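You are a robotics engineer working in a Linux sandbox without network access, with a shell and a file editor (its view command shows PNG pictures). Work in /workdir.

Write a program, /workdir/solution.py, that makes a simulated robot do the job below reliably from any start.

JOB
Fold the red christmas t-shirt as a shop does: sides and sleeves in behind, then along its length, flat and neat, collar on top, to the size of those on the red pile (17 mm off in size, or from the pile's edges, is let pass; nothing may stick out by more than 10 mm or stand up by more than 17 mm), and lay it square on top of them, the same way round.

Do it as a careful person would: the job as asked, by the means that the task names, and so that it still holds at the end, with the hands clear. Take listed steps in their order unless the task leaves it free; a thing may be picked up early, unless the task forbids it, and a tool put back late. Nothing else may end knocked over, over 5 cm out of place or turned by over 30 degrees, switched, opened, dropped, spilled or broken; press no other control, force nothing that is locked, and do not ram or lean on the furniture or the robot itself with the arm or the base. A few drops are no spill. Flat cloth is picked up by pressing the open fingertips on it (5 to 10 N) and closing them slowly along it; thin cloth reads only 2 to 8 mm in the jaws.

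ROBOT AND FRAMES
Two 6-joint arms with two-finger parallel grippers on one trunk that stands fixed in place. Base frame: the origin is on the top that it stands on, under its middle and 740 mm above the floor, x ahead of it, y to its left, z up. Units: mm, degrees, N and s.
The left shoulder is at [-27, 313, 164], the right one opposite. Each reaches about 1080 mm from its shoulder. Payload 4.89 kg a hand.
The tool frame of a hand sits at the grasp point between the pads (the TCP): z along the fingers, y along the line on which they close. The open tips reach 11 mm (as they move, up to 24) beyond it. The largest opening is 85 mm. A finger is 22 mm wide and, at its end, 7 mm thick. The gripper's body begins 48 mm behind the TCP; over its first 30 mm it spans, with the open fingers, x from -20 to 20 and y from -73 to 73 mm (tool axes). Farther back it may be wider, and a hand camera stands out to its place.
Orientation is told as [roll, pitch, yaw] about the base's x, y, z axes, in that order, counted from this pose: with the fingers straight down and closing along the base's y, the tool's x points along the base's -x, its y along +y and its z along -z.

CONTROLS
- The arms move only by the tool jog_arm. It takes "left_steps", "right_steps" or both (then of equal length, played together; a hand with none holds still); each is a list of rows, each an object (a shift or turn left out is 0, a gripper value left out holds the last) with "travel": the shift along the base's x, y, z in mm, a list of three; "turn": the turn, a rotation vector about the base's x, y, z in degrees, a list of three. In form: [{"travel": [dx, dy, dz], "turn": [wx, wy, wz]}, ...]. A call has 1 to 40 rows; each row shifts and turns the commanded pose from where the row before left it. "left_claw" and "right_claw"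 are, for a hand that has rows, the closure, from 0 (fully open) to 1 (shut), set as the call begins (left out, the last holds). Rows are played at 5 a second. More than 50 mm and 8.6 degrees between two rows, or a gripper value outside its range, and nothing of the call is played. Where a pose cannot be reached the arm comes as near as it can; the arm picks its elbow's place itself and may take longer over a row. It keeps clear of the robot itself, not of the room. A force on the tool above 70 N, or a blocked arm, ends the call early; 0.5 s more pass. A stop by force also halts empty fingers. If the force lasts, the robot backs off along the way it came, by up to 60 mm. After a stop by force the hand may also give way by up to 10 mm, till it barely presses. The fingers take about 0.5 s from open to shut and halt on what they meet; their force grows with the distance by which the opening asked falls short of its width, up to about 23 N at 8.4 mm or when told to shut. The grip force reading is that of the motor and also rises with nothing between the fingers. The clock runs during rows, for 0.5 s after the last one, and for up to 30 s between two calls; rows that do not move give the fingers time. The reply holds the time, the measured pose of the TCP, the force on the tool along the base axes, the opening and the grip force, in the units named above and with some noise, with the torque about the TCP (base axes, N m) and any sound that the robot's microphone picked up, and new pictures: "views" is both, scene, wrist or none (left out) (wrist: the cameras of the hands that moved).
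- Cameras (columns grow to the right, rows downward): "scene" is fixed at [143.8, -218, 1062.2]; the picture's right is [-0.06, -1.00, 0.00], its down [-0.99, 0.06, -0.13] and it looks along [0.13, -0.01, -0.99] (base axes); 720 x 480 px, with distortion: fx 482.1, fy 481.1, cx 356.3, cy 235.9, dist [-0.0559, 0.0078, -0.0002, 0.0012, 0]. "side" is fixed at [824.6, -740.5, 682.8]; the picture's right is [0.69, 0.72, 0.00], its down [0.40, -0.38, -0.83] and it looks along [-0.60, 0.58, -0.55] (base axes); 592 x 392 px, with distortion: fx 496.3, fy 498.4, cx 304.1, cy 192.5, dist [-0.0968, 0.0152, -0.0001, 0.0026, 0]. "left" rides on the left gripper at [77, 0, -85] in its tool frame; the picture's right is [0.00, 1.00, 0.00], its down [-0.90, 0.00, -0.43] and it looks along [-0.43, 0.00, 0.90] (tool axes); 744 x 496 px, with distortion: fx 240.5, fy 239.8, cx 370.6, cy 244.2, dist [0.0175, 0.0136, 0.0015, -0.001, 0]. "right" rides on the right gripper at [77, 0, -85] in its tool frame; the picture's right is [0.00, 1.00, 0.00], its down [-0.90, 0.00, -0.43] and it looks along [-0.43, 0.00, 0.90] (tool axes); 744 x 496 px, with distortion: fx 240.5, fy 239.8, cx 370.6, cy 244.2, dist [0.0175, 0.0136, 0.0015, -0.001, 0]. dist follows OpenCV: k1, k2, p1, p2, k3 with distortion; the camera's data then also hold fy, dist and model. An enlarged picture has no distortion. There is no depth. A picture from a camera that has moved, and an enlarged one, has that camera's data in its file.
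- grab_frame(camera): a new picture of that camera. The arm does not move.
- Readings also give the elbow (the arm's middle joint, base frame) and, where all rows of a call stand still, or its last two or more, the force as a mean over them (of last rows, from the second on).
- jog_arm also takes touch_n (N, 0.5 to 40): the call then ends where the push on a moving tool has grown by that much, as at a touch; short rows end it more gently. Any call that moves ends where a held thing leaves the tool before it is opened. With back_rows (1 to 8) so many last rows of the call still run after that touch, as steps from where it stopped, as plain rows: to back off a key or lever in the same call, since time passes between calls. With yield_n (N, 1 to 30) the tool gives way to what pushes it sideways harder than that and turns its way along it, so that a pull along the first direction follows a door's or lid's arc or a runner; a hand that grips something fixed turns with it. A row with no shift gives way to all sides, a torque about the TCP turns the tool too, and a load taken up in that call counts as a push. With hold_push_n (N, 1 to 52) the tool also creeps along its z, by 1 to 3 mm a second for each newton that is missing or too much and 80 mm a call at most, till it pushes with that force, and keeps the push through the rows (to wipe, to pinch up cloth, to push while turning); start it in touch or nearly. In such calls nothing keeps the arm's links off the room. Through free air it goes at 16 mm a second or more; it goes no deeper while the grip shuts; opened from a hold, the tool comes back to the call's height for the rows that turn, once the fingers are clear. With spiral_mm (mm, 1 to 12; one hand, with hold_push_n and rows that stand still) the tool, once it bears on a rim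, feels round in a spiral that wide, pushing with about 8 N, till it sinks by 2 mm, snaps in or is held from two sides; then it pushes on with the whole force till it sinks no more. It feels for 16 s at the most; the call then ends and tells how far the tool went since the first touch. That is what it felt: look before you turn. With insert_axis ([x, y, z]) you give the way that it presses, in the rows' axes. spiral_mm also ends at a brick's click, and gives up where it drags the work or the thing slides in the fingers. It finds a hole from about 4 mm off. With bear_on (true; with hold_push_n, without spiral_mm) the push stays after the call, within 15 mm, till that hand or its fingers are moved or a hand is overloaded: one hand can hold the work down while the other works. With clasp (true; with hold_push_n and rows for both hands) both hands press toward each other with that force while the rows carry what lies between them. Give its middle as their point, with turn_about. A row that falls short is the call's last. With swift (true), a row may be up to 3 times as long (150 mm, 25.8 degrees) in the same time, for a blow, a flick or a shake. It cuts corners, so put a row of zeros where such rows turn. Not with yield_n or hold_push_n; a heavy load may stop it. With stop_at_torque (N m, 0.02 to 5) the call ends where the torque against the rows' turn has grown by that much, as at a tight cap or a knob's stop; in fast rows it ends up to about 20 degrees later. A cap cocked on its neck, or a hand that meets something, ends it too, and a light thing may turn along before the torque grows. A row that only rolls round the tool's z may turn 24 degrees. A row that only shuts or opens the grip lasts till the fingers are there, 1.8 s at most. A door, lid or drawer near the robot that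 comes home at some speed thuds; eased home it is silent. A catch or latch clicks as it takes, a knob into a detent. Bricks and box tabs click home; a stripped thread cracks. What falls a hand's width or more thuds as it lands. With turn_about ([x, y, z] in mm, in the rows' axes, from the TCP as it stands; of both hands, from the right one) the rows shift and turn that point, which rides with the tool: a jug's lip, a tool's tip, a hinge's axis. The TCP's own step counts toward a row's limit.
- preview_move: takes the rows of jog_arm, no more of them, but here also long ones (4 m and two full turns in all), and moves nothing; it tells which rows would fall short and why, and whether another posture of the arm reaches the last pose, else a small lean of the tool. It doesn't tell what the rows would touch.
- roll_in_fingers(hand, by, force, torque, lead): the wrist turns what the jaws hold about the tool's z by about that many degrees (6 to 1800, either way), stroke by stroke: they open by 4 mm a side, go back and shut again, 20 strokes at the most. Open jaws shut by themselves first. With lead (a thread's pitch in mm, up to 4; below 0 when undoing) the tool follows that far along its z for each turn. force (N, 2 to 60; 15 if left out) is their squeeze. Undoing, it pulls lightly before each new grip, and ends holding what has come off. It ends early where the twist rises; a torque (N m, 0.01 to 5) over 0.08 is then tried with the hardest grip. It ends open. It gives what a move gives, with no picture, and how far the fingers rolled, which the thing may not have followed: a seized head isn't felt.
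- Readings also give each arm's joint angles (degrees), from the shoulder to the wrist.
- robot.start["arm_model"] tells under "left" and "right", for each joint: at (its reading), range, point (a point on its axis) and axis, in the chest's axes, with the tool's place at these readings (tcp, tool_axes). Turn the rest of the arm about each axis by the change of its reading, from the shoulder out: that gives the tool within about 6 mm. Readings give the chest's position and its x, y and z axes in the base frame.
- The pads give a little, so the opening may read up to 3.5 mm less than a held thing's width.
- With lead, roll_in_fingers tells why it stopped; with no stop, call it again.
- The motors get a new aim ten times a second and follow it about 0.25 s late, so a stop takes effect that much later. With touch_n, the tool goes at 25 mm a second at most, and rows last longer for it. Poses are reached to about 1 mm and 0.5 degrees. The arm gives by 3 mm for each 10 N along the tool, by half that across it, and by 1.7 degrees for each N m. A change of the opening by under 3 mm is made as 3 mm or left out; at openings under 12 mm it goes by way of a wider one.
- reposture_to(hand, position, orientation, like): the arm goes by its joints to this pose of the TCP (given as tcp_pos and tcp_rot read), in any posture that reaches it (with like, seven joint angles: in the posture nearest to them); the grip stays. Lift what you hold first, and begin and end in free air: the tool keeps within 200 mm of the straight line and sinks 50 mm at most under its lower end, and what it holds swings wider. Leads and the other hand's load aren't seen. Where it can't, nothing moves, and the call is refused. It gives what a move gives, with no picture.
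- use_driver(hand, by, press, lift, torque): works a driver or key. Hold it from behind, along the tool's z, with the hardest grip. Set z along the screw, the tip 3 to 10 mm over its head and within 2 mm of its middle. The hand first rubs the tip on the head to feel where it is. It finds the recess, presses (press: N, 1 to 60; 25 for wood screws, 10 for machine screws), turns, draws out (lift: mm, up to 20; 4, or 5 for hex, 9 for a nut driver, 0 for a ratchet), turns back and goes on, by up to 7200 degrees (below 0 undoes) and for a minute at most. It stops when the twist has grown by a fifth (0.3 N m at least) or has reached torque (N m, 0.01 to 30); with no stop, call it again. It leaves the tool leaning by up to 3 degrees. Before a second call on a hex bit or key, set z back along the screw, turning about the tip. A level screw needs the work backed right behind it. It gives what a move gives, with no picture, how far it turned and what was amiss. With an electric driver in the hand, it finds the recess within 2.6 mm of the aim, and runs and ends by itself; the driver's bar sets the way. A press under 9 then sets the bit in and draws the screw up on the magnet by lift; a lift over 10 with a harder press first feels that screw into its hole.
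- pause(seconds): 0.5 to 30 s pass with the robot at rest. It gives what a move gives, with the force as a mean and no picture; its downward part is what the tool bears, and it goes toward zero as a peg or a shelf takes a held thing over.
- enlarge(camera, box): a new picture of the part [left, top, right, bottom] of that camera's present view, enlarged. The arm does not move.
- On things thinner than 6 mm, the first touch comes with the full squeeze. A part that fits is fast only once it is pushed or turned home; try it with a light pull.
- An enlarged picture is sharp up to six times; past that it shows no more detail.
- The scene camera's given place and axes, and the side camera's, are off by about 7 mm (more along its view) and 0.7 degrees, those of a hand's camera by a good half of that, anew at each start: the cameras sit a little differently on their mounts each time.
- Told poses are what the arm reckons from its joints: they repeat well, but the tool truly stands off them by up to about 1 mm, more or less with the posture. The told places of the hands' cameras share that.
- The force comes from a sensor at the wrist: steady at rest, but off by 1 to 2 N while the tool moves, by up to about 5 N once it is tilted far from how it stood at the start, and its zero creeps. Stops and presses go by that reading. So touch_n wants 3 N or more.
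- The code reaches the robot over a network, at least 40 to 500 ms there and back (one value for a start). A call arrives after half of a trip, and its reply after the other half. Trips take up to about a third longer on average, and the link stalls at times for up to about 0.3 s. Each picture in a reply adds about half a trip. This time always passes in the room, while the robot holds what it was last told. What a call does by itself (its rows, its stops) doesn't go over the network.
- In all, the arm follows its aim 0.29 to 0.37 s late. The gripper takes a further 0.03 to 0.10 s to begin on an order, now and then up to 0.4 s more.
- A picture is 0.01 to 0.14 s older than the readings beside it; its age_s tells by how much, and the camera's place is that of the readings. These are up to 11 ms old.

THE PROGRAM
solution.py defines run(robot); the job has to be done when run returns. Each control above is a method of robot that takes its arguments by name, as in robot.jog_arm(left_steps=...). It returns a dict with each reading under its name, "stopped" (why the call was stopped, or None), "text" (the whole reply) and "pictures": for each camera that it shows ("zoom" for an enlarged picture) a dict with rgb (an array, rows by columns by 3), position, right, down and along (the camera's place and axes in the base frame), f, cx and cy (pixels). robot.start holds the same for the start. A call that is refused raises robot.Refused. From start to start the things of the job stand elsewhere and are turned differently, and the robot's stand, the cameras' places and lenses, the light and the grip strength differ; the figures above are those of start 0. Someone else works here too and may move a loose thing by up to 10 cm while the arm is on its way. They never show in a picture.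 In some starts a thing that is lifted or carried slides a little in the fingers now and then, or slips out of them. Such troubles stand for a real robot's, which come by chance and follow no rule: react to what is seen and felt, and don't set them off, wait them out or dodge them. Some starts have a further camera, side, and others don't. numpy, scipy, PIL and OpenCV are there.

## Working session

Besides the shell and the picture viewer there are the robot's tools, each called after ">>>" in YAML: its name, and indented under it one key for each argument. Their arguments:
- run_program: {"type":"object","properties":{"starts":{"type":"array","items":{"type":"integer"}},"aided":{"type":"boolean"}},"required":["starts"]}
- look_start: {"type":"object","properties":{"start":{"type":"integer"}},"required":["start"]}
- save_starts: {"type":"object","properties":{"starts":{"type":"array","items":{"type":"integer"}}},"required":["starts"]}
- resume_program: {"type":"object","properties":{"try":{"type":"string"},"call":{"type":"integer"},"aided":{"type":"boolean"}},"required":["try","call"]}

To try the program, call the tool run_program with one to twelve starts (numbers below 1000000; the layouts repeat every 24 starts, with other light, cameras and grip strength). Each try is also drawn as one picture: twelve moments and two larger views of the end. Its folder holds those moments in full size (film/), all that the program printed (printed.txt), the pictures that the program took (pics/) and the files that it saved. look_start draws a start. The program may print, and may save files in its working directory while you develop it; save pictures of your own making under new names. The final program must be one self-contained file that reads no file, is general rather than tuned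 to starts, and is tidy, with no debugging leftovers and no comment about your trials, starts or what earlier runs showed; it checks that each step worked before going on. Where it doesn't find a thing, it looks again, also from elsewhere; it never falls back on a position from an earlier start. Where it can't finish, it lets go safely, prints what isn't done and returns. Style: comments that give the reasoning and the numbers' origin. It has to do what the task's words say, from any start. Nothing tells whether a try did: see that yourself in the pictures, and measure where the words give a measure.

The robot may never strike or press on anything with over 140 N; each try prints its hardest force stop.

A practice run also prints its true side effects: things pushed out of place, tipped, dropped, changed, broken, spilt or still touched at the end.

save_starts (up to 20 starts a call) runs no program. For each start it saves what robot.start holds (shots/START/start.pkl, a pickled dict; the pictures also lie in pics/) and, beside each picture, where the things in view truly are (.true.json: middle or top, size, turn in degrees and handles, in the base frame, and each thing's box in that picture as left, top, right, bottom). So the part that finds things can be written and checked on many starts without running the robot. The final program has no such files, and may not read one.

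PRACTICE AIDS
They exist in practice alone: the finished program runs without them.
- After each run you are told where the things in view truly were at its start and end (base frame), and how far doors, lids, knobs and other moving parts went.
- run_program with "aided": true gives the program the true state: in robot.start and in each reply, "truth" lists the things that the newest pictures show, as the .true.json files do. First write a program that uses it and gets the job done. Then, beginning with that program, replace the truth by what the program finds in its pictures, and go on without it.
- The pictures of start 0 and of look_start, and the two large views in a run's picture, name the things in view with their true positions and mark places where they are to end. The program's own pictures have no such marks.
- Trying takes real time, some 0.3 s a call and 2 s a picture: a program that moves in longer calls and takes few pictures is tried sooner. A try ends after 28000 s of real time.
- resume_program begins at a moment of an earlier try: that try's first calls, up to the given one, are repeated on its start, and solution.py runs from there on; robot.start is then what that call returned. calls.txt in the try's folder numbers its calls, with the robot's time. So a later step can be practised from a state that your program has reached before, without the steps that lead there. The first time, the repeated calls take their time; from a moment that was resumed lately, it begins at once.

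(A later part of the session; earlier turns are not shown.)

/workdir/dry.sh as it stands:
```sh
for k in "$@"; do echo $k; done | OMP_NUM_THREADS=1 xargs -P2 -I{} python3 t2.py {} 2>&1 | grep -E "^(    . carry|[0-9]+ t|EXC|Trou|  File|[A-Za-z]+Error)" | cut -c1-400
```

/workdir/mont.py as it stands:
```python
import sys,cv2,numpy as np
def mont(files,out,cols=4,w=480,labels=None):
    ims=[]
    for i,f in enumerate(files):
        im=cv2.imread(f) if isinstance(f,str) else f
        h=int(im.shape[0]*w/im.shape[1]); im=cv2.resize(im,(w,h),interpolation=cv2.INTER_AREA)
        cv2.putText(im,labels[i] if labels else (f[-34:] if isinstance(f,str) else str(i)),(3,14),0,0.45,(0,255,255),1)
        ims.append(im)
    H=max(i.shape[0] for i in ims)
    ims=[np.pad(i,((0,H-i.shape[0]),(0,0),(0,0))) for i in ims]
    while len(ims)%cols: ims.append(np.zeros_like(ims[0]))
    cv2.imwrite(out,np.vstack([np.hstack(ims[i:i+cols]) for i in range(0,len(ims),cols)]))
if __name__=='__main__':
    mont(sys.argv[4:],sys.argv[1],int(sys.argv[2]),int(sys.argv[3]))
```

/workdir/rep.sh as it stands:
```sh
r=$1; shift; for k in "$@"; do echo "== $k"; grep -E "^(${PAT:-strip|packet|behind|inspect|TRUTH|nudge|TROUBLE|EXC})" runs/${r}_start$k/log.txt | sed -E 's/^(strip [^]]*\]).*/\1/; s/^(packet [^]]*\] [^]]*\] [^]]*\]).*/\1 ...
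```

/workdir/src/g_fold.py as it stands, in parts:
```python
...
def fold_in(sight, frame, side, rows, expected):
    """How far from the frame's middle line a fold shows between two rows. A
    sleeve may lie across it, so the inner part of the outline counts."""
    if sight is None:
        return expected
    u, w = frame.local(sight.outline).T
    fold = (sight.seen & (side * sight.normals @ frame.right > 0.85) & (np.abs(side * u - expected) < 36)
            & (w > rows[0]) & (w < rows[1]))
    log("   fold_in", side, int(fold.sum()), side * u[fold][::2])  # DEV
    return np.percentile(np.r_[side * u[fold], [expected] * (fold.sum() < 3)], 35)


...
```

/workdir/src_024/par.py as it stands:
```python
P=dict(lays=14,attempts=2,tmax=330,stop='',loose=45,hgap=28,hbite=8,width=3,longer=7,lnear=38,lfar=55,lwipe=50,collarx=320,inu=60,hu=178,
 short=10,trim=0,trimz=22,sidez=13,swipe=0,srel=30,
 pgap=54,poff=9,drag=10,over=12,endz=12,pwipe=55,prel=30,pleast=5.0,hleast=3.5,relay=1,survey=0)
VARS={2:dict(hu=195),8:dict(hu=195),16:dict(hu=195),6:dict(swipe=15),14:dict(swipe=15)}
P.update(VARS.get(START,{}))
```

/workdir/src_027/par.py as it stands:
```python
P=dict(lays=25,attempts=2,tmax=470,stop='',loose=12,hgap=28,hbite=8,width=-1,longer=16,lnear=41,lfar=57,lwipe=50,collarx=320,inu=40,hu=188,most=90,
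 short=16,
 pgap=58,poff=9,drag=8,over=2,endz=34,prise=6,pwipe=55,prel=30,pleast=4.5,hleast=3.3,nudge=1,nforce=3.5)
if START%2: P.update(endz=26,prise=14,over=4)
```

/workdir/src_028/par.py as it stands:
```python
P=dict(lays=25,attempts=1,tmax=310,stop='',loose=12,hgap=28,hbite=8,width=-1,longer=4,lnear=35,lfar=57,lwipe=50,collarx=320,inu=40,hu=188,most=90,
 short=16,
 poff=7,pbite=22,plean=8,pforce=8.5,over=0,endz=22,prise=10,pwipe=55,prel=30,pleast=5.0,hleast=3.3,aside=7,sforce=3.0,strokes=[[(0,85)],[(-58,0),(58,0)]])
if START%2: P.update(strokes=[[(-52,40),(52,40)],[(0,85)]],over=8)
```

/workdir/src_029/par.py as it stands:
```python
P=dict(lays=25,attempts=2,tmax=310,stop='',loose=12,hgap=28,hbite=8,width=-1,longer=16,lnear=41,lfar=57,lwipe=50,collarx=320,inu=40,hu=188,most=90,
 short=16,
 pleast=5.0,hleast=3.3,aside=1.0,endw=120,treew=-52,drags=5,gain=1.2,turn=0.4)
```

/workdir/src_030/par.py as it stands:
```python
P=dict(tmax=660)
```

```bash
cd /workdir && sed -i 's/\[expected\] \* (fold.sum() < 3)/[expected] * int(fold.sum() < 3)/' src/g_fold.py && sh build.sh && sh dry.sh 16 4 8 10; cat src/g_stack.py src/h_job.py
```

```text
16 t 327.7 21.4 cost [0, 0, 0, 6, 2, 0, 4, 4, 3, 4]
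    | carry 19 14 0 143 [[-10, -8], [10, -8]] [[-23, 2], [-40, 31]] [[-12, 1], [-26, 33]] [[-9, -3], [-17, 27]] [[-6, -7], [-10, 20]] [84, 81, 80, 81] | aside -18.7
4 t 339.9 23.8 cost [2, 0, 0, 21, 6, 1, 2, 1, 0, 0, 0, 0]
    | carry 19 14 0 3 [[1, -8], [1, -8]] [[0, -8], [-1, 0]] [[0, -10], [0, 0]] [[0, -13], [0, 0]] [[1, -18], [0, 0]] [-118, 62, -118, 62] | aside -0.02
8 t 322.5 23.0 cost [4, 0, 0, 8, 2, 2, 1, 0, 0, 0]
    | carry 19 14 0 22 [[-10, -8], [10, -8]] [[-1, 4], [-6, -29]] [[-3, 4], [-10, -32]] [[-7, 4], [-23, -38]] [[-9, 4], [-28, -36]] [85, 85, 85, 85] | aside -6.3
10 t 362.9 25.0 cost [1, 0, 0, 12, 0, 0, 2, 2, 2, 1, 1, 1]
    | carry 19 14 0 128 [[0, -7], [20, -8]] [[-3, 37], [-40, -21]] [[-3, 34], [-33, -17]] [[-4, 31], [-39, -25]] [[-4, 28], [-37, -25]] [-64, 91, -64, 89] | aside -11.0
# ---------------------------------------------------------------------------
# Stacking
# ---------------------------------------------------------------------------

TOUCHING = (0, 0, 0, 8, 10, 40)
BOTH_HALVES = 5.0               # the packet's halves together read more in the jaws; one alone reads less
TREE_W = -57.0                  # the tree's place on the pile at which the collar is flush with the one below


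class Stacker:
    """Lays the folded packet on the pile. It lies face down, its hem's half on
    top; `model` is the outline of the strip that it was folded from."""

    def __init__(self, table, frame, model):
        self.table, self.arms, self.frame, self.model = table, table.arms, frame, model
        self.sight = self.size = self.sides = None

    def measure(self):
        """Find the packet's frame, its size, and the sides of its collar's half."""
        table, model = self.table, self.model
        self.sight = sight = table.shirt(self.frame(0, 115), 250, 14.0, "packet")
        box = Box(sight.outline, self.frame.axis)
        self.frame, self.size = Frame(box(0, -box.size[1] / 2), box.axis), box.size
        over = box.size - table.pile.size
        # The hem's half may lie a little askew and hide the sides of the other.
        top = model[:, 1].max()
        found, share = sight.find(model, model[:, 1] > top - 45, Frame(self.frame(0, box.size[1] - top), box.axis))
        u = self.frame.local(found(*model[np.abs(model[:, 1] - top + 55) < 12].T))[:, 0]
        self.sides = np.array([-edge(sight, self.frame, -1, [box.size[1] - 55])[0], edge(sight, self.frame, 1, [box.size[1] - 55])[0]])
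        log("packet", box.size, self.sides, share, np.array([u.min(), u.max()]), *(edge(sight, self.frame, s, np.arange(10, 200, 32)) for s in (-1, 1)))  # DEV
        snap("packet", sight.view, 14.0, box.origin, 160, [], [(p, (0, 255, 0)) for p in found(*model[model[:, 1] > top - 75].T)])  # DEV
        side_zoom(self.arms, "packet", self.frame(0, 115), 150)  # DEV
        if share > 0.5:
            self.sides = np.array([max(self.sides[0], u.min()), min(self.sides[1], u.max())])
        # The pile's rounded edges make it look 8 mm smaller than it is, and this
        # packet will lose some of its length when it is turned over.
        leeway = 2 * self.arms.leeway()
        if np.any(np.abs(over - (4, 13)) > np.array([12, 23]) + leeway) or np.ptp(self.sides) < box.size[0] - 35 - leeway:
            raise Trouble("the packet is not of the pile's size")

    def lay(self, deeper):
        """Turn the packet over on to the pile, from where both its corners are in easy reach."""
        table, far = self.table, np.sign(self.frame.right[0])
        self.measure()
        beyond = self.frame(self.sides - (-20, 20), self.size[1])[:, 0].max() - min(table.reach + 4, table.wall - 110)
        if beyond > 0:
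            goal = Frame(self.frame(-far * (beyond + 10), 0), self.frame.axis)
            self.frame = slide(self.arms, self.frame, goal, -40 * far, np.array([45.0, 175.0]))
            self.measure()
        self.carry(deeper)

    def way(self, inset, deeper):
        """The hands' way from the packet to the pile, and their opening."""
        table, pile, frame = self.table, self.table.pile, self.frame
        columns = self.sides + (inset, -inset)
        fold, shoulder = ends(frame.local(self.sight.outline), columns)
        # The hem ends where the strip's length runs out; the fold's bend takes 22 mm of it.
        hem = fold + np.ptp(ends(self.model, columns), axis=0) - (shoulder - fold) - 22
        # One finger stands on the table 7 mm off the shoulder, the other 22 mm inside the hem.
        gap = np.clip((shoulder - hem).max() + 7 + 22, 58, 66) + deeper
        held = shoulder + 7 - gap
        log("   holds", fold, shoulder, hem, float(gap))  # DEV
        turn, yaw = wrap(angle(-pile.axis) - angle(frame.axis)), closing(frame.axis)
        top, back = table.top + 7, -pile.size[1] / 2
        way = [both(frame(columns, held + gap / 2), 0, yaw, 8 * frame.axis, PINCHING)]
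        way += [both(frame(columns, w), z, yaw, give=give) for w, z, give in (
            (held - 30, 75, HOLDING), (held - 75, 150, ALOFT), (held - 120, top + 200, ALOFT))]
        way += [both(spanning((frame(0, 60) + pile(0, back - 25)) / 2, angle(frame.right) + turn / 2, np.ptp(columns)),
                     top + 200, yaw + turn / 2, give=ALOFT)]
        # The packet hangs about 150 mm deep. Its fold is let down behind the pile's
        # edge, and the hands draw it taut over that edge. Where the collar goes towards
        # the robot, the wrists lean back and swing the packet forwards, so they start farther back.
        early = 35 * max(-pile.axis[0], 0)
        way += [both(pile(-1.03 * columns, held - held.mean() + back + w), top + z, yaw + turn, give=give)
                for w, z, give in ((-18 - early, 195, ALOFT), (-14 - early, 138, TOUCHING), (26 - early / 2, 120, TOUCHING),
                                   (85, 80, ALOFT), (138, 22, HOLDING))]
        return way, gap

    def plan(self, deeper):
        """A way that the robot's own check passes. Beside an arm's base there
        is little room, and the hands may have to hold nearer together."""
        arms = self.arms
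        for inset, margin in ((19, 14), (30, 14), (19, 26), (30, 26), (30, 40)):
            way, gap = self.way(inset, deeper)
            choices = [c for behind in (False, True) for c in arms.choices(way, gap, None, True, margin, behind)]
            for choice, more in itertools.product(sorted(choices, key=lambda c: c.cost)[:2], (0, 8, 18)):
                if more:
                    choice.way[..., :6] = make_room(choice.way, [gap, gap], arms.walls, False, margin + more)[0]
                with contextlib.suppress(Trouble):
                    if arms.in_reach([*arms.approach(choice), *choice.way[1:, :, :6]]):
                        log("carry", inset, margin, more, int(choice.cost), *[f.local(f.origin + choice.way[k, :, 4:6]).round().astype(int).tolist() for k, f in ((0, Frame((0, 0), -self.frame.axis)), (6, self.table.pile), (7, self.table.pile), (8, self.table.pile), (9, self.table.pile))], choice.way[6:8, :, 3].ravel())  # DEV
                        return choice
        raise Trouble("there is no free way to the pile")

    def pick_up(self, choice):
        """Take the packet by its corners at the collar, through both its halves, so that it hangs closed."""
        arms, axis, way = self.arms, self.frame.axis, choice.way[:, :, :6].copy()
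        arms.press(choice, 0, 8.5)
        # A torque about the fingertips tells that the outer one has not yet come down on the table.
        for _ in range(2):
            target, high = arms.poses.copy(), [arms.reading(h, "wrist_torque")[:2] @ self.frame.right < -0.05 for h in (0, 1)]
            log("   torque", [np.round(arms.reading(h, "wrist_torque")[:2] @ self.frame.right, 2) for h in (0, 1)])  # DEV
            if not any(high):
                break
            target[high, 4:] += 3 * axis
            arms.play([target])
        arms.sweep(choice.hands, choice.gap, -axis)
        way[0], first = arms.poses, [arms.reading(h, "finger_gap").item() for h in (0, 1)]
        if arms.holds(BOTH_HALVES):
            arms.play(way[1:2], step=25, rest=2)
        log("behind", first, [arms.reading(h, "finger_gap").item() for h in (0, 1)], int(choice.gap))  # DEV
        if not arms.holds(BOTH_HALVES):
            arms.play([way[0] + (0, 0, 16, 0, 0, 0)], step=25)
            arms.release(60 * axis)
            raise Missed("the fingers caught only one half of the packet")

    def carry(self, deeper):
        """Lay the packet face up on the pile, fold first."""
        arms, pile, choice = self.arms, self.table.pile, self.plan(deeper)
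        way = choice.way.copy()
        way[-1, :, 2] += [lowest(pose, 0) for pose in way[-1]]
        self.pick_up(choice)
        arms.play(way[2:5, :, :6], step=35)
        arms.check_hold(BOTH_HALVES - 1.7)
        # Wrists that lean across the packet swing its fold aside, by about 1 mm a degree.
        pinches = heading(way[7, :, 3])
        aside = np.mean((pinches @ pile.right) * (pinches * way[7, :, 4:6]).sum(1))
        log("aside", float(aside))  # DEV
        mended = way[5:].copy()
        mended[..., :2] += np.outer((1, 1, 1, 0.5, 0), aside * pile.right)[:, None]
        poses = way[5:, :, :6]
        with contextlib.suppress(Trouble):
            poses = arms.plan(dict(enumerate(zip(*mended))))[0]
        arms.play(poses[:1], step=35, rest=2)
        arms.check_hold(BOTH_HALVES - 1.7)
        arms.play(poses[1:], step=25, rest=1)
        side_zoom(arms, "held", (*pile.origin, 50), 150)  # DEV
        # The held edges stand between the jaws; a stroke just above the packet lays them down.
        arms.release(55 * pile.axis, 30, rise=10)


class Inspection:
    """How the shirt lies on the pile, as seen from straight above."""

    def __init__(self, table):
        pile, z = table.pile, table.top + 14
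        view = table.look(pile.origin + (10, 0), 300)
        loops = outlines(view.red(z), 3000)
        if not loops:
            raise Trouble("the pile is not to be seen")
        self.outline = max(loops, key=lambda loop: depth_in(loop, pile.origin))
        local = pile.local(self.outline)
        self.excess = np.r_[-local.min(0), local.max(0)] - np.tile(pile.size / 2, 2)
        # Behind a packet that lies too far forward, the pile's own tree may show too.
        trees = [pile.local(tree) for tree in view.trees(table.top + 22) if pile.distance(tree) < 30]
        self.tree = max(trees, key=lambda tree: tree[1], default=None)
        log("inspect", self.excess, np.array(trees), float(self.flaw()))  # DEV
        snap("final", view, z, pile.origin, 160, [pile.corners(4)])  # DEV
        log_truth(table)  # DEV
        save_final(table, view)  # DEV

    def flaw(self):
        """By how many mm the worst measure is past its limit; below 0 if all is well.
        The pile looks 4 mm smaller all round than it is, and 10 mm may stick out. Red on
        red shows no edge that falls short, so the tree stands for the collar and the
        sides, and the fold has to show behind the pile for the length to be known."""
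        if self.tree is None:
            return np.inf
        (u, w), back = self.tree - (0, TREE_W), self.excess[1]
        return max(self.excess.max() - 14, abs(u) - 13, abs(w) - 12, -back, -6 - w - back)


def nudge(table, start, shift=(0, 0), turn=0.0, force=3.0, gap=OPEN):
    """Set the open fingertips lightly on the shirt on the pile, and move them along it."""
    arms, pile = table.arms, table.pile
    log("drag", np.array(start, float), np.array(shift, float))  # DEV
    way = [[at(pile(*place), table.top, closing(pile.right) + yaw, give=(0, 0, 0, 10, 20, 3))]
           for place, yaw in ((start, 0), (np.add(start, shift), turn))]
    with contextlib.suppress(Trouble):
        drag(arms, arms.choose(way, gap), 20, force)


def next_pull(seen, slack):
    """The pull that the shirt on the pile needs most, as nudge takes it; or None
    if it lies within `slack` mm of where it should."""
    if seen.tree is None:
        return None
    (u, w), (left, back, right, _) = seen.tree - (0, TREE_W), seen.excess
    # A side that sticks out counts too, as the tree may be a little off the packet's middle.
    sides = max(right - 6, 0) - max(left - 6, 0)
    u = max(u, sides, key=abs) if u * sides > 0 else u + sides
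    # The fold rolls along with the upper half, and can't be drawn back once it is out of sight.
    ahead = min(-w, 2.5 * back) if w > -12 else -w
    # Cloth follows only a pull, so it is taken at the end towards which it has to go.
    # It follows by half of the way or more, so it is brought up in several pulls.
    if ahead > 20 or (ahead > slack and abs(u) < slack + 2):
        return (0, seen.tree[1] + 105), (0, min(5 + 1.15 * ahead, 45)), 0
    if abs(u) >= slack + 2 or w > slack + 5:
        return seen.tree - (0, 15), (np.clip(-1.8 * u, -28, 28), -(w + 6) * (w > slack)), -0.4 * u
    return None


def square_up(table):
    """Turning the packet over has left its upper half short, the collar curled and
    the fold puffed up. Open fingertips put that right; gives the last Inspection."""
    seen = Inspection(table)
    for pulls, slack in ((6, 4), (3, 7)):
        for _ in range(pulls):
            pull = next_pull(seen, slack)
            if pull is None:
                break
            nudge(table, *pull)
            seen = Inspection(table)
        if seen.tree is None:
            break
        # The fold is patted down at its sides and in its middle.
        nudge(table, (0, -85), force=4.5)
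        nudge(table, (0, -82), force=7.0, gap=30)
        seen = Inspection(table)
        if seen.flaw() < 0 or next_pull(seen, 7) is None:
            break
    side_zoom(table.arms, "final", (*table.pile.origin, 50), 150)  # DEV
    log("RESULT", float(seen.flaw()))  # DEV
    return seen
# ---------------------------------------------------------------------------
# The job
# ---------------------------------------------------------------------------

# A try takes about 400 s. A shirt that lies on the pile is not folded anew after
# the first of these times (s), and nothing new is begun after the second.
SETTLE_AFTER, GIVE_UP_AFTER = 1700, 2400


def attempt(table, spreader, place, chest):
    """Spread, fold and stack the shirt once. Gives how it then lies on the pile."""
    folder = Folder(table, spreader.spread(place, chest))
    stacker = Stacker(table, *persist(folder.fold_length, folder.fold_sides()))
    table.measure_pile()
    persist(stacker.lay)
    return square_up(table)


def work(arms):
    """Try till the shirt lies well. Gives what is still amiss then, or None."""
    table, chest, amiss = None, None, "nothing could be begun"
    for _ in range(12):
        try:
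            if table is None:
                table = Table(arms)
                save_table(table)  # DEV
                spreader, place = Spreader(table), table.place(260, 110)
            seen = attempt(table, spreader, place, chest)
            if seen.flaw() < arms.leeway():
                return None
            amiss = "the shirt does not lie square on the pile"
            if arms.time() > SETTLE_AFTER and seen.tree is not None:
                break
            chest = table.pile(0, 50) if seen.tree is None else table.pile(*seen.tree + (0, 105))
        # A picture that shows something unforeseen may upset the arithmetic too;
        # the answer is the same: let go, look again and start over.
        except Exception as why:
            amiss, chest = str(why), None
            log("TROUBLE", why, traceback.extract_tb(why.__traceback__)[1:][-4:])  # DEV
            if not isinstance(why, Trouble): log('EXC', traceback.format_exc()[-900:])  # DEV
            place = table.resting_place() if table else np.array([300.0, 0.0])
            arms.set_down(place)
        if arms.time() > GIVE_UP_AFTER:
            break
        print("Starting over:", amiss)
    return amiss


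def run(robot):
    arms = Arms(robot)
    amiss = work(arms)
    with contextlib.suppress(Trouble):
        arms.play(arms.way_to({h: [parked(h, np.clip(arms.poses[h, 3], -100, 100))] for h in (0, 1)}))
    print("Not done: %s." % amiss if amiss else "The shirt lies folded and square on the pile.")
```

```bash
cd /workdir && rm -rf src_031 && cp -r src src_031 && cat src/par.py
```

```text
P=dict(tmax=570)
```

>>> run_program:
  starts: [124,136,128,130,143,120,134,137,142,140,125,139]
  aided: true

```text
start 124: the program ran to its end; ended at 574 s after 382 calls; force stops 0; side effects: xmas tee is still touched; picture: runs/031_start124/film.png
truly, at the start (base frame, mm): red christmas t-shirt middle [137.0, -179.0, 26.0], its own corners (two of the hem, then the upper outer ends) [[121.0, -167.0, 1.0], [138.0, -232.0, 1.0], [149.0, -273.0, 5.0], [94.0, -90.0, 1.0]], the middle of its top edge [105.0, -289.0, 1.0], 24% lying open
truly, at the end (base frame, mm): red christmas t-shirt middle [401.0, -190.0, 282.0], its own corners (two of the hem, then the upper outer ends) [[396.0, -65.0, 122.0], [398.0, 26.0, 382.0], [363.0, -217.0, 147.0], [369.0, -337.0, 281.0]], the middle of its top edge [398.0, -324.0, 336.0], 20% lying open; folded red t-shirt middle [217.0, 195.0, 31.0], turned 62.0 degrees
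Trying again: the shirt's tail is not to be seen
Starting over: the shirt does not lie square on the pile

start 136: the program ran to its end; ended at 571 s after 394 calls; force stops 0; side effects: xmas tee is still touched; picture: runs/031_start136/film.png
truly, at the start (base frame, mm): red christmas t-shirt middle [257.0, 42.0, 26.0], its own corners (two of the hem, then the upper outer ends) [[276.0, 43.0, 1.0], [222.0, 82.0, 1.0], [187.0, 106.0, 5.0], [347.0, 2.0, 1.0]], the middle of its top edge [210.0, 147.0, 1.0], 24% lying open; folded red t-shirt middle [267.0, -276.0, 31.0], turned -99.0 degrees; folded red t-shirt middle [277.0, -279.0, 10.0], turned -101.0 degrees
truly, at the end (base frame, mm): red christmas t-shirt middle [400.0, 59.0, 277.0], its own corners (two of the hem, then the upper outer ends) [[344.0, -72.0, 178.0], [397.0, -165.0, 340.0], [439.0, 62.0, 167.0], [404.0, 176.0, 205.0]], the middle of its top edge [420.0, 187.0, 304.0], 25% lying open; folded red t-shirt middle [267.0, -276.0, 31.0], turned -99.0 degrees; folded red t-shirt middle [277.0, -279.0, 10.0], turned -101.0 degrees
Starting over: the shirt does not lie square on the pile

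start 128: the program ran to its end; ended at 571 s after 389 calls; force stops 0; side effects: xmas tee is still touched; picture: runs/031_start128/film.png
truly, at the start (base frame, mm): red christmas t-shirt middle [227.0, 110.0, 26.0], its own corners (two of the hem, then the upper outer ends) [[243.0, 100.0, 1.0], [221.0, 163.0, 1.0], [206.0, 202.0, 5.0], [278.0, 25.0, 1.0]], the middle of its top edge [248.0, 223.0, 1.0], 24% lying open
truly, at the end (base frame, mm): red christmas t-shirt middle [329.0, 94.0, 9.0], its own corners (two of the hem, then the upper outer ends) [[294.0, 340.0, 5.0], [495.0, 175.0, 2.0], [462.0, -77.0, 7.0], [159.0, 160.0, 2.0]], the middle of its top edge [251.0, -17.0, 8.0], 73% lying open; folded red t-shirt middle [155.0, -209.0, 10.0], turned -98.0 degrees; folded red t-shirt middle [145.0, -207.0, 31.0], turned -95.0 degrees
Starting over: the shirt does not lie square on the pile

start 130: the program ran to its end; ended at 571 s after 329 calls; force stops 0; side effects: xmas tee is still touched; picture: runs/031_start130/film.png
truly, at the start (base frame, mm): red christmas t-shirt middle [186.0, 91.0, 26.0], its own corners (two of the hem, then the upper outer ends) [[204.0, 85.0, 1.0], [167.0, 141.0, 1.0], [144.0, 176.0, 5.0], [255.0, 21.0, 1.0]], the middle of its top edge [180.0, 206.0, 1.0], 24% lying open
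truly, at the end (base frame, mm): red christmas t-shirt middle [106.0, -201.0, 54.0], its own corners (two of the hem, then the upper outer ends) [[174.0, -133.0, 51.0], [194.0, -188.0, 48.0], [162.0, -230.0, 51.0], [141.0, -161.0, 49.0]], the middle of its top edge [225.0, -209.0, 46.0], 26% lying open; folded red t-shirt middle [119.0, -204.0, 31.0], turned -63.0 degrees; folded red t-shirt middle [125.0, -200.0, 10.0], turned -66.0 degrees

start 143: the program ran to its end; ended at 571 s after 298 calls; force stops 0; side effects: xmas tee is still touched; picture: runs/031_start143/film.png
truly, at the start (base frame, mm): red christmas t-shirt middle [208.0, 193.0, 26.0], its own corners (two of the hem, then the upper outer ends) [[224.0, 184.0, 1.0], [199.0, 246.0, 1.0], [183.0, 285.0, 5.0], [262.0, 110.0, 1.0]], the middle of its top edge [225.0, 307.0, 1.0], 24% lying open; folded red t-shirt middle [264.0, -119.0, 31.0], turned -109.0 degrees; folded red t-shirt middle [273.0, -117.0, 10.0], turned -111.0 degrees
truly, at the end (base frame, mm): red christmas t-shirt middle [148.0, -72.0, 159.0], its own corners (two of the hem, then the upper outer ends) [[148.0, -63.0, 239.0], [156.0, -122.0, 240.0], [149.0, -138.0, 209.0], [146.0, -26.0, 220.0]], the middle of its top edge [131.0, -91.0, 241.0], 7% lying open; folded red t-shirt middle [264.0, -119.0, 31.0], turned -109.0 degrees; folded red t-shirt middle [273.0, -117.0, 10.0], turned -111.0 degrees

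start 120: the program ran to its end; ended at 468 s after 324 calls; force stops 0; side effects: none; picture: runs/031_start120/film.png
truly, at the start (base frame, mm): red christmas t-shirt middle [228.0, -137.0, 26.0], its own corners (two of the hem, then the upper outer ends) [[211.0, -130.0, 1.0], [241.0, -189.0, 1.0], [260.0, -227.0, 5.0], [167.0, -60.0, 1.0]], the middle of its top edge [221.0, -252.0, 1.0], 24% lying open
truly, at the end (base frame, mm): red christmas t-shirt middle [138.0, 224.0, 53.0], its own corners (two of the hem, then the upper outer ends) [[50.0, 171.0, 54.0], [60.0, 218.0, 51.0], [85.0, 272.0, 55.0], [138.0, 193.0, 62.0]], the middle of its top edge [32.0, 201.0, 46.0], 26% lying open
The shirt lies folded and square on the pile.

start 134: the program ran to its end; ended at 572 s after 350 calls; force stops 0; side effects: xmas tee is still touched; picture: runs/031_start134/film.png
truly, at the start (base frame, mm): red christmas t-shirt middle [238.0, 142.0, 26.0], its own corners (two of the hem, then the upper outer ends) [[257.0, 142.0, 1.0], [204.0, 183.0, 1.0], [170.0, 208.0, 5.0], [327.0, 99.0, 1.0]], the middle of its top edge [194.0, 248.0, 1.0], 24% lying open; folded red t-shirt middle [251.0, -272.0, 31.0], turned -74.0 degrees; folded red t-shirt middle [261.0, -261.0, 10.0], turned -76.0 degrees
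truly, at the end (base frame, mm): red christmas t-shirt middle [406.0, 377.0, 232.0], its own corners (two of the hem, then the upper outer ends) [[578.0, 336.0, 449.0], [256.0, 397.0, 446.0], [244.0, 429.0, 103.0], [578.0, 387.0, 96.0]], the middle of its top edge [397.0, 381.0, 35.0], 11% lying open
Starting over: the packet is not of the pile's size

start 137: the program ran to its end; ended at 466 s after 245 calls; force stops 0; side effects: none; picture: runs/031_start137/film.png
truly, at the start (base frame, mm): red christmas t-shirt middle [220.0, 128.0, 26.0], its own corners (two of the hem, then the upper outer ends) [[238.0, 123.0, 1.0], [199.0, 177.0, 1.0], [173.0, 210.0, 5.0], [293.0, 62.0, 1.0]], the middle of its top edge [207.0, 242.0, 1.0], 24% lying open
truly, at the end (base frame, mm): red christmas t-shirt middle [99.0, -205.0, 55.0], its own corners (two of the hem, then the upper outer ends) [[177.0, -169.0, 59.0], [179.0, -213.0, 57.0], [124.0, -216.0, 55.0], [123.0, -143.0, 54.0]], the middle of its top edge [201.0, -200.0, 43.0], 25% lying open
The shirt lies folded and square on the pile.

start 142: the program ran to its end; ended at 425 s after 260 calls; force stops 0; side effects: none; picture: runs/031_start142/film.png
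truly, at the start (base frame, mm): red christmas t-shirt middle [158.0, 199.0, 26.0], its own corners (two of the hem, then the upper outer ends) [[172.0, 186.0, 1.0], [164.0, 253.0, 1.0], [158.0, 294.0, 5.0], [190.0, 106.0, 1.0]], the middle of its top edge [203.0, 305.0, 1.0], 24% lying open
truly, at the end (base frame, mm): red christmas t-shirt middle [121.0, -217.0, 55.0], its own corners (two of the hem, then the upper outer ends) [[212.0, -218.0, 52.0], [195.0, -261.0, 60.0], [147.0, -298.0, 56.0], [179.0, -168.0, 53.0]], the middle of its top edge [218.0, -256.0, 49.0], 25% lying open
The shirt lies folded and square on the pile.

start 140: the program ran to its end; ended at 573 s after 336 calls; force stops 0; side effects: xmas tee is still touched; picture: runs/031_start140/film.png
truly, at the start (base frame, mm): red christmas t-shirt middle [243.0, 8.0, 26.0], its own corners (two of the hem, then the upper outer ends) [[260.0, 0.0, 1.0], [228.0, 59.0, 1.0], [208.0, 96.0, 5.0], [306.0, -68.0, 1.0]], the middle of its top edge [247.0, 123.0, 1.0], 24% lying open; folded red t-shirt middle [264.0, -224.0, 31.0], turned -70.0 degrees; folded red t-shirt middle [272.0, -215.0, 10.0], turned -72.0 degrees
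truly, at the end (base frame, mm): red christmas t-shirt middle [381.0, 134.0, 11.0], its own corners (two of the hem, then the upper outer ends) [[429.0, 207.0, 16.0], [353.0, 227.0, 15.0], [328.0, 205.0, 7.0], [445.0, 179.0, 7.0]], the middle of its top edge [403.0, 250.0, 2.0], 29% lying open
Starting over: the packet is not of the pile's size

start 125: the program ran to its end; ended at 468 s after 318 calls; force stops 0; side effects: none; picture: runs/031_start125/film.png
truly, at the start (base frame, mm): red christmas t-shirt middle [250.0, 126.0, 26.0], its own corners (two of the hem, then the upper outer ends) [[265.0, 114.0, 1.0], [252.0, 180.0, 1.0], [244.0, 221.0, 5.0], [288.0, 35.0, 1.0]], the middle of its top edge [289.0, 235.0, 1.0], 24% lying open
truly, at the end (base frame, mm): red christmas t-shirt middle [194.0, -224.0, 54.0], its own corners (two of the hem, then the upper outer ends) [[257.0, -165.0, 51.0], [273.0, -205.0, 48.0], [256.0, -276.0, 51.0], [222.0, -166.0, 54.0]], the middle of its top edge [307.0, -194.0, 43.0], 26% lying open; folded red t-shirt middle [209.0, -223.0, 31.0], turned -64.0 degrees
The shirt lies folded and square on the pile.

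start 139: the program ran to its end; ended at 571 s after 338 calls; force stops 0; side effects: none; picture: runs/031_start139/film.png
truly, at the start (base frame, mm): red christmas t-shirt middle [165.0, -84.0, 26.0], its own corners (two of the hem, then the upper outer ends) [[148.0, -74.0, 1.0], [172.0, -137.0, 1.0], [187.0, -176.0, 5.0], [112.0, 0.0, 1.0]], the middle of its top edge [146.0, -197.0, 1.0], 24% lying open; folded red t-shirt middle [297.0, 217.0, 31.0], turned 88.0 degrees; folded red t-shirt middle [287.0, 216.0, 10.0], turned 85.0 degrees
truly, at the end (base frame, mm): red christmas t-shirt middle [212.0, -64.0, 16.0], its own corners (two of the hem, then the upper outer ends) [[304.0, -179.0, 2.0], [218.0, -255.0, 18.0], [312.0, -56.0, 1.0], [221.0, 44.0, 1.0]], the middle of its top edge [232.0, 50.0, 18.0], 34% lying open; folded red t-shirt middle [287.0, 217.0, 10.0], turned 85.0 degrees; folded red t-shirt middle [297.0, 218.0, 31.0], turned 88.0 degrees
Starting over: the shirt does not lie square on the pile
```

```bash
cd /workdir && PAT="strip|packet|behind|aside|drag|inspect|TRUTH|TROUBLE|EXC|RESULT|carry" sh rep.sh 031 124 136 128 139 | cut -c1-230
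```

```text
== 124
TROUBLE the shirt's tail is not to be seen ['lay_by_tail:
strip [183.1, 441.3]
packet [187.2, 230.8] [-93.2, 91.9] 1.0 [-85, 86.8]
carry 19 14 0 4 [[5, -8], [7, -7]] [[0, -8], [0, 0]] [[0, -10], [0, 0]] [[-1, -13], [0, 0]] [[0, -16], [-1, 0]] [-118, 62, -118, 62]
behind [9.2, 7.2] [8.4, 5.2] 66
aside -0.47
inspect [3.1, 25.8, 17.6, -6.2] [[2.6, -86.7]] 17.7
TRUTH corners [[106, -119], [87, 80], [-96, 61], [-72, -137]] thick 44.0 neck [-4.8, 66.5]
drag [0, 18.3] [0, 39.1]
inspect [3.4, 15.8, 18.6, 7.3] [[1.5, -53.7]] 4.6
TRUTH corners [[105, -103], [74, 98], [-85, 81], [-72, -123]] thick 32.0 neck [-9.9, 91]
drag [1.5, -68.7] [-22.6, -0]
inspect [3.4, 16.5, 9.9, 1.4] [[-7.7, -56.1]] 2.5
TRUTH corners [[97, -107], [77, 93], [-85, 82], [-75, -126]] thick 32.0 neck [-10.8, 90.5]
drag [0, -85] [0, 0]
drag [0, -82] [0, 0]
inspect [3.7, 17.9, 9.9, 0.6] [[-6.4, -57.2]] 3.9
TRUTH corners [[97, -108], [77, 93], [-86, 80], [-74, -127]] thick 32.0 neck [-10.8, 90.5]
RESULT 3.9
== 136
strip [191.5, 445.1]
packet [188.6, 229.2] [-94.3, 93.4] 1.0 [-95.6, 95.7]
carry 30 14 18 150 [[-17, -10], [13, -6]] [[-75, 83], [-59, -62]] [[-80, -14], [-47, 98]] [[-58, -12], [-28, 66]] [[-42, -5], [-14, 41]] [77, 34, 65, 
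behind [8.4, 8.4] [7.7, 7.7] 58
aside -63.0
inspect [29.3, 12.2, -0.6, -1.9] [[-23.8, -99.4]] 30.4
TRUTH corners [[60, -112], [85, 53], [-82, 74], [-121, -115]] thick 47.0 neck [3.5, 48.1]
drag [0, 5.6] [0, 45]
inspect [35.4, 5.7, 1.6, -1.8] [[-25.7, -83.8]] 21.4
TRUTH corners [[61, -107], [87, 54], [-90, 79], [-125, -104]] thick 43.0 neck [1.6, 73.1]
drag [0, 21.2] [0, 35.8]
inspect [39.1, -0.2, -0.9, -1.7] [[-26.7, -67]] 25.1
TRUTH corners [[61, -96], [86, 66], [-91, 81], [-127, -92]] thick 44.0 neck [0.5, 86.1]
drag [-26.7, -82] [28, 0]
inspect [22.3, 8.1, 5.3, -1.8] [[-9.5, -71.6]] 8.3
TRUTH corners [[73, -94], [87, 72], [-91, 78], [-112, -108]] thick 40.0 neck [-1.1, 83.9]
drag [-9.5, -86.6] [28, 0]
inspect [14.9, 21.8, 9.6, -1.8] [[6.3, -75.7]] 7.8
TRUTH corners [[90, -86], [86, 77], [-94, 69], [-92, -121]] thick 39.0 neck [-2.8, 81.6]
drag [0, 29.3] [0, 26.5]
inspect [15.2, 16.1, 7.3, -1.8] [[3.7, -66.6]] 2.1
TRUTH corners [[89, -82], [87, 79], [-95, 70], [-94, -114]] thick 39.0 neck [-0.6, 87]
drag [0, 38.4] [0, 16]
inspect [15.6, 14.5, 7.6, -1.9] [[3.1, -63.6]] 1.6
TRUTH corners [[88, -79], [87, 80], [-95, 71], [-94, -113]] thick 39.0 neck [-0.9, 89]
drag [0, -85] [0, 0]
drag [0, -82] [0, 0]
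inspect [15.5, 17.5, 8.3, -1.7] [[2.2, -68.2]] 3.5
TRUTH corners [[89, -84], [87, 79], [-94, 71], [-95, -116]] thick 38.0 neck [-0.5, 86]
drag [0, 36.8] [0, 17.9]
inspect [15.6, 14.8, 7.2, -1.7] [[1.7, -63.9]] 1.57
TRUTH corners [[89, -80], [87, 80], [-95, 71], [-95, -114]] thick 38.0 neck [-1.8, 87.8]
drag [0, -85] [0, 0]
drag [0, -82] [0, 0]
inspect [15.5, 16.2, 8, -1.9] [[1.8, -67.1]] 2.2
TRUTH corners [[89, -83], [87, 80], [-94, 71], [-95, -116]] thick 37.0 neck [-0.5, 86]
RESULT 2.2
== 128
strip [191.7, 438.9]
packet [193.6, 235.1] [-94.9, 94.9] 1.0 [-93.9, 93.6]
carry 19 14 0 25 [[-9, -9], [8, -7]] [[-2, 2], [-9, -30]] [[-3, 2], [-12, -33]] [[-7, 1], [-27, -38]] [[-8, 2], [-31, -36]] [85, 85, 85, 85]
behind [7.6, 7.6] [6.8, 6.8] 66
aside -7.7
inspect [11.4, 10.6, 5.7, -1.3] [[19.2, -66.9]] 6.2
TRUTH corners [[90, -67], [82, 108], [-101, 89], [-74, -110]] thick 43.0 neck [3, 91.6]
drag [19.2, -81.9] [-24.9, 0]
inspect [19.2, 2.1, 3.5, -1] [[-0.1, -67.2]] 5.2
TRUTH corners [[77, -77], [85, 96], [-102, 95], [-95, -104]] thick 37.0 neck [4.2, 89.7]
drag [-0.1, -82.2] [23.8, 0]
inspect [14.1, 9.5, 5.7, -1] [[11, -69.6]] 0.62
TRUTH corners [[86, -73], [89, 96], [-102, 94], [-81, -109]] thick 36.0 neck [4.2, 89.7]
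drag [0, 35.4] [0, 19.5]
inspect [13.7, 6.2, 6.4, 1.5] [[13.4, -60.8]] 0.38
TRUTH corners [[85, -71], [90, 105], [-102, 95], [-81, -107]] thick 37.0 neck [1.2, 100.5]
drag [13.4, -75.8] [-11, -0]
inspect [18, 3.4, 6.7, -1.3] [[7, -63.4]] 4.0
TRUTH corners [[80, -75], [91, 100], [-102, 95], [-90, -104]] thick 37.0 neck [2.4, 98.6]
drag [0, 41.6] [0, 12.3]
inspect [17.5, 1.7, 8.3, 5.8] [[7.6, -59.2]] 3.5
TRUTH corners [[81, -73], [94, 103], [-102, 95], [-89, -103]] thick 37.0 neck [0.2, 101.4]
drag [0, -85] [0, 0]
drag [0, -82] [0, 0]
inspect [17.6, 2.5, 8.4, 2.9] [[5.9, -63.3]] 3.6
TRUTH corners [[81, -75], [95, 100], [-102, 95], [-89, -104]] thick 36.0 neck [0.3, 100.4]
RESULT 3.6
== 139
strip [183.8, 446.1]
packet [180.3, 233.1] [-88.8, 88.3] 0.98 [-89.2, 88.3]
carry 19 14 0 1 [[1, -8], [1, -8]] [[0, -5], [-1, 1]] [[-1, -6], [-1, 1]] [[-1, -8], [-1, 0]] [[-2, -10], [0, 0]] [-92, 88, -92, 88]
behind [7, 9.3] [6.1, 7.7] 66
aside -0.9
inspect [5.9, 25.5, 2.4, -6] [[-5.7, -87.3]] 18.3
TRUTH corners [[76, -134], [89, 61], [-88, 65], [-90, -132]] thick 34.0 neck [4.5, 71.2]
drag [0, 17.7] [0, 39.9]
inspect [7.3, 22.5, 0.1, -6] [[-3.9, -70.1]] 8.5
TRUTH corners [[75, -130], [88, 74], [-77, 79], [-91, -124]] thick 33.0 neck [4.1, 84.2]
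drag [0, 34.9] [0, 20]
inspect [7.6, 18.2, -0.7, -3.3] [[-4.6, -58.6]] 4.2
TRUTH corners [[72, -126], [88, 80], [-74, 90], [-91, -120]] thick 34.0 neck [4.9, 90.2]
drag [0, -85] [0, 0]
drag [0, -82] [0, 0]
inspect [6.2, 19.2, -1.7, -2.9] [[-5.2, -61.4]] 5.2
TRUTH corners [[73, -127], [88, 81], [-73, 91], [-92, -121]] thick 33.0 neck [4.9, 90.2]
RESULT 5.2
```

```bash
cd /workdir && python3 sheet.py 031 v/m.png 330 6 _final,zfinal,zheld 124 136 128 139; cat sheet.py
```

```text
"""python3 sheet.py run out width cols start[:a-b]... -> one row of snaps per start"""
import sys,glob,cv2,numpy as np
from mont import mont
run,out,w,cols=sys.argv[1],sys.argv[2],int(sys.argv[3]),int(sys.argv[4]); pat=sys.argv[5].split(','); ims=[];L=[]
for k in sys.argv[6:]:
    fs=[f for f in sorted(glob.glob(f'runs/{run}_start{k}/s[0-9]*.png')) if any(p in f.split('/')[-1] for p in pat)]
    for f in fs:
        im=cv2.imread(f); h=max(im.shape[:2]); ims.append(np.pad(im,((0,h-im.shape[0]),(0,h-im.shape[1]),(0,0)))); L.append(f"{k} {f.split('/')[-1][1:-4]}")
mont(ims,out,cols,w,L)
```

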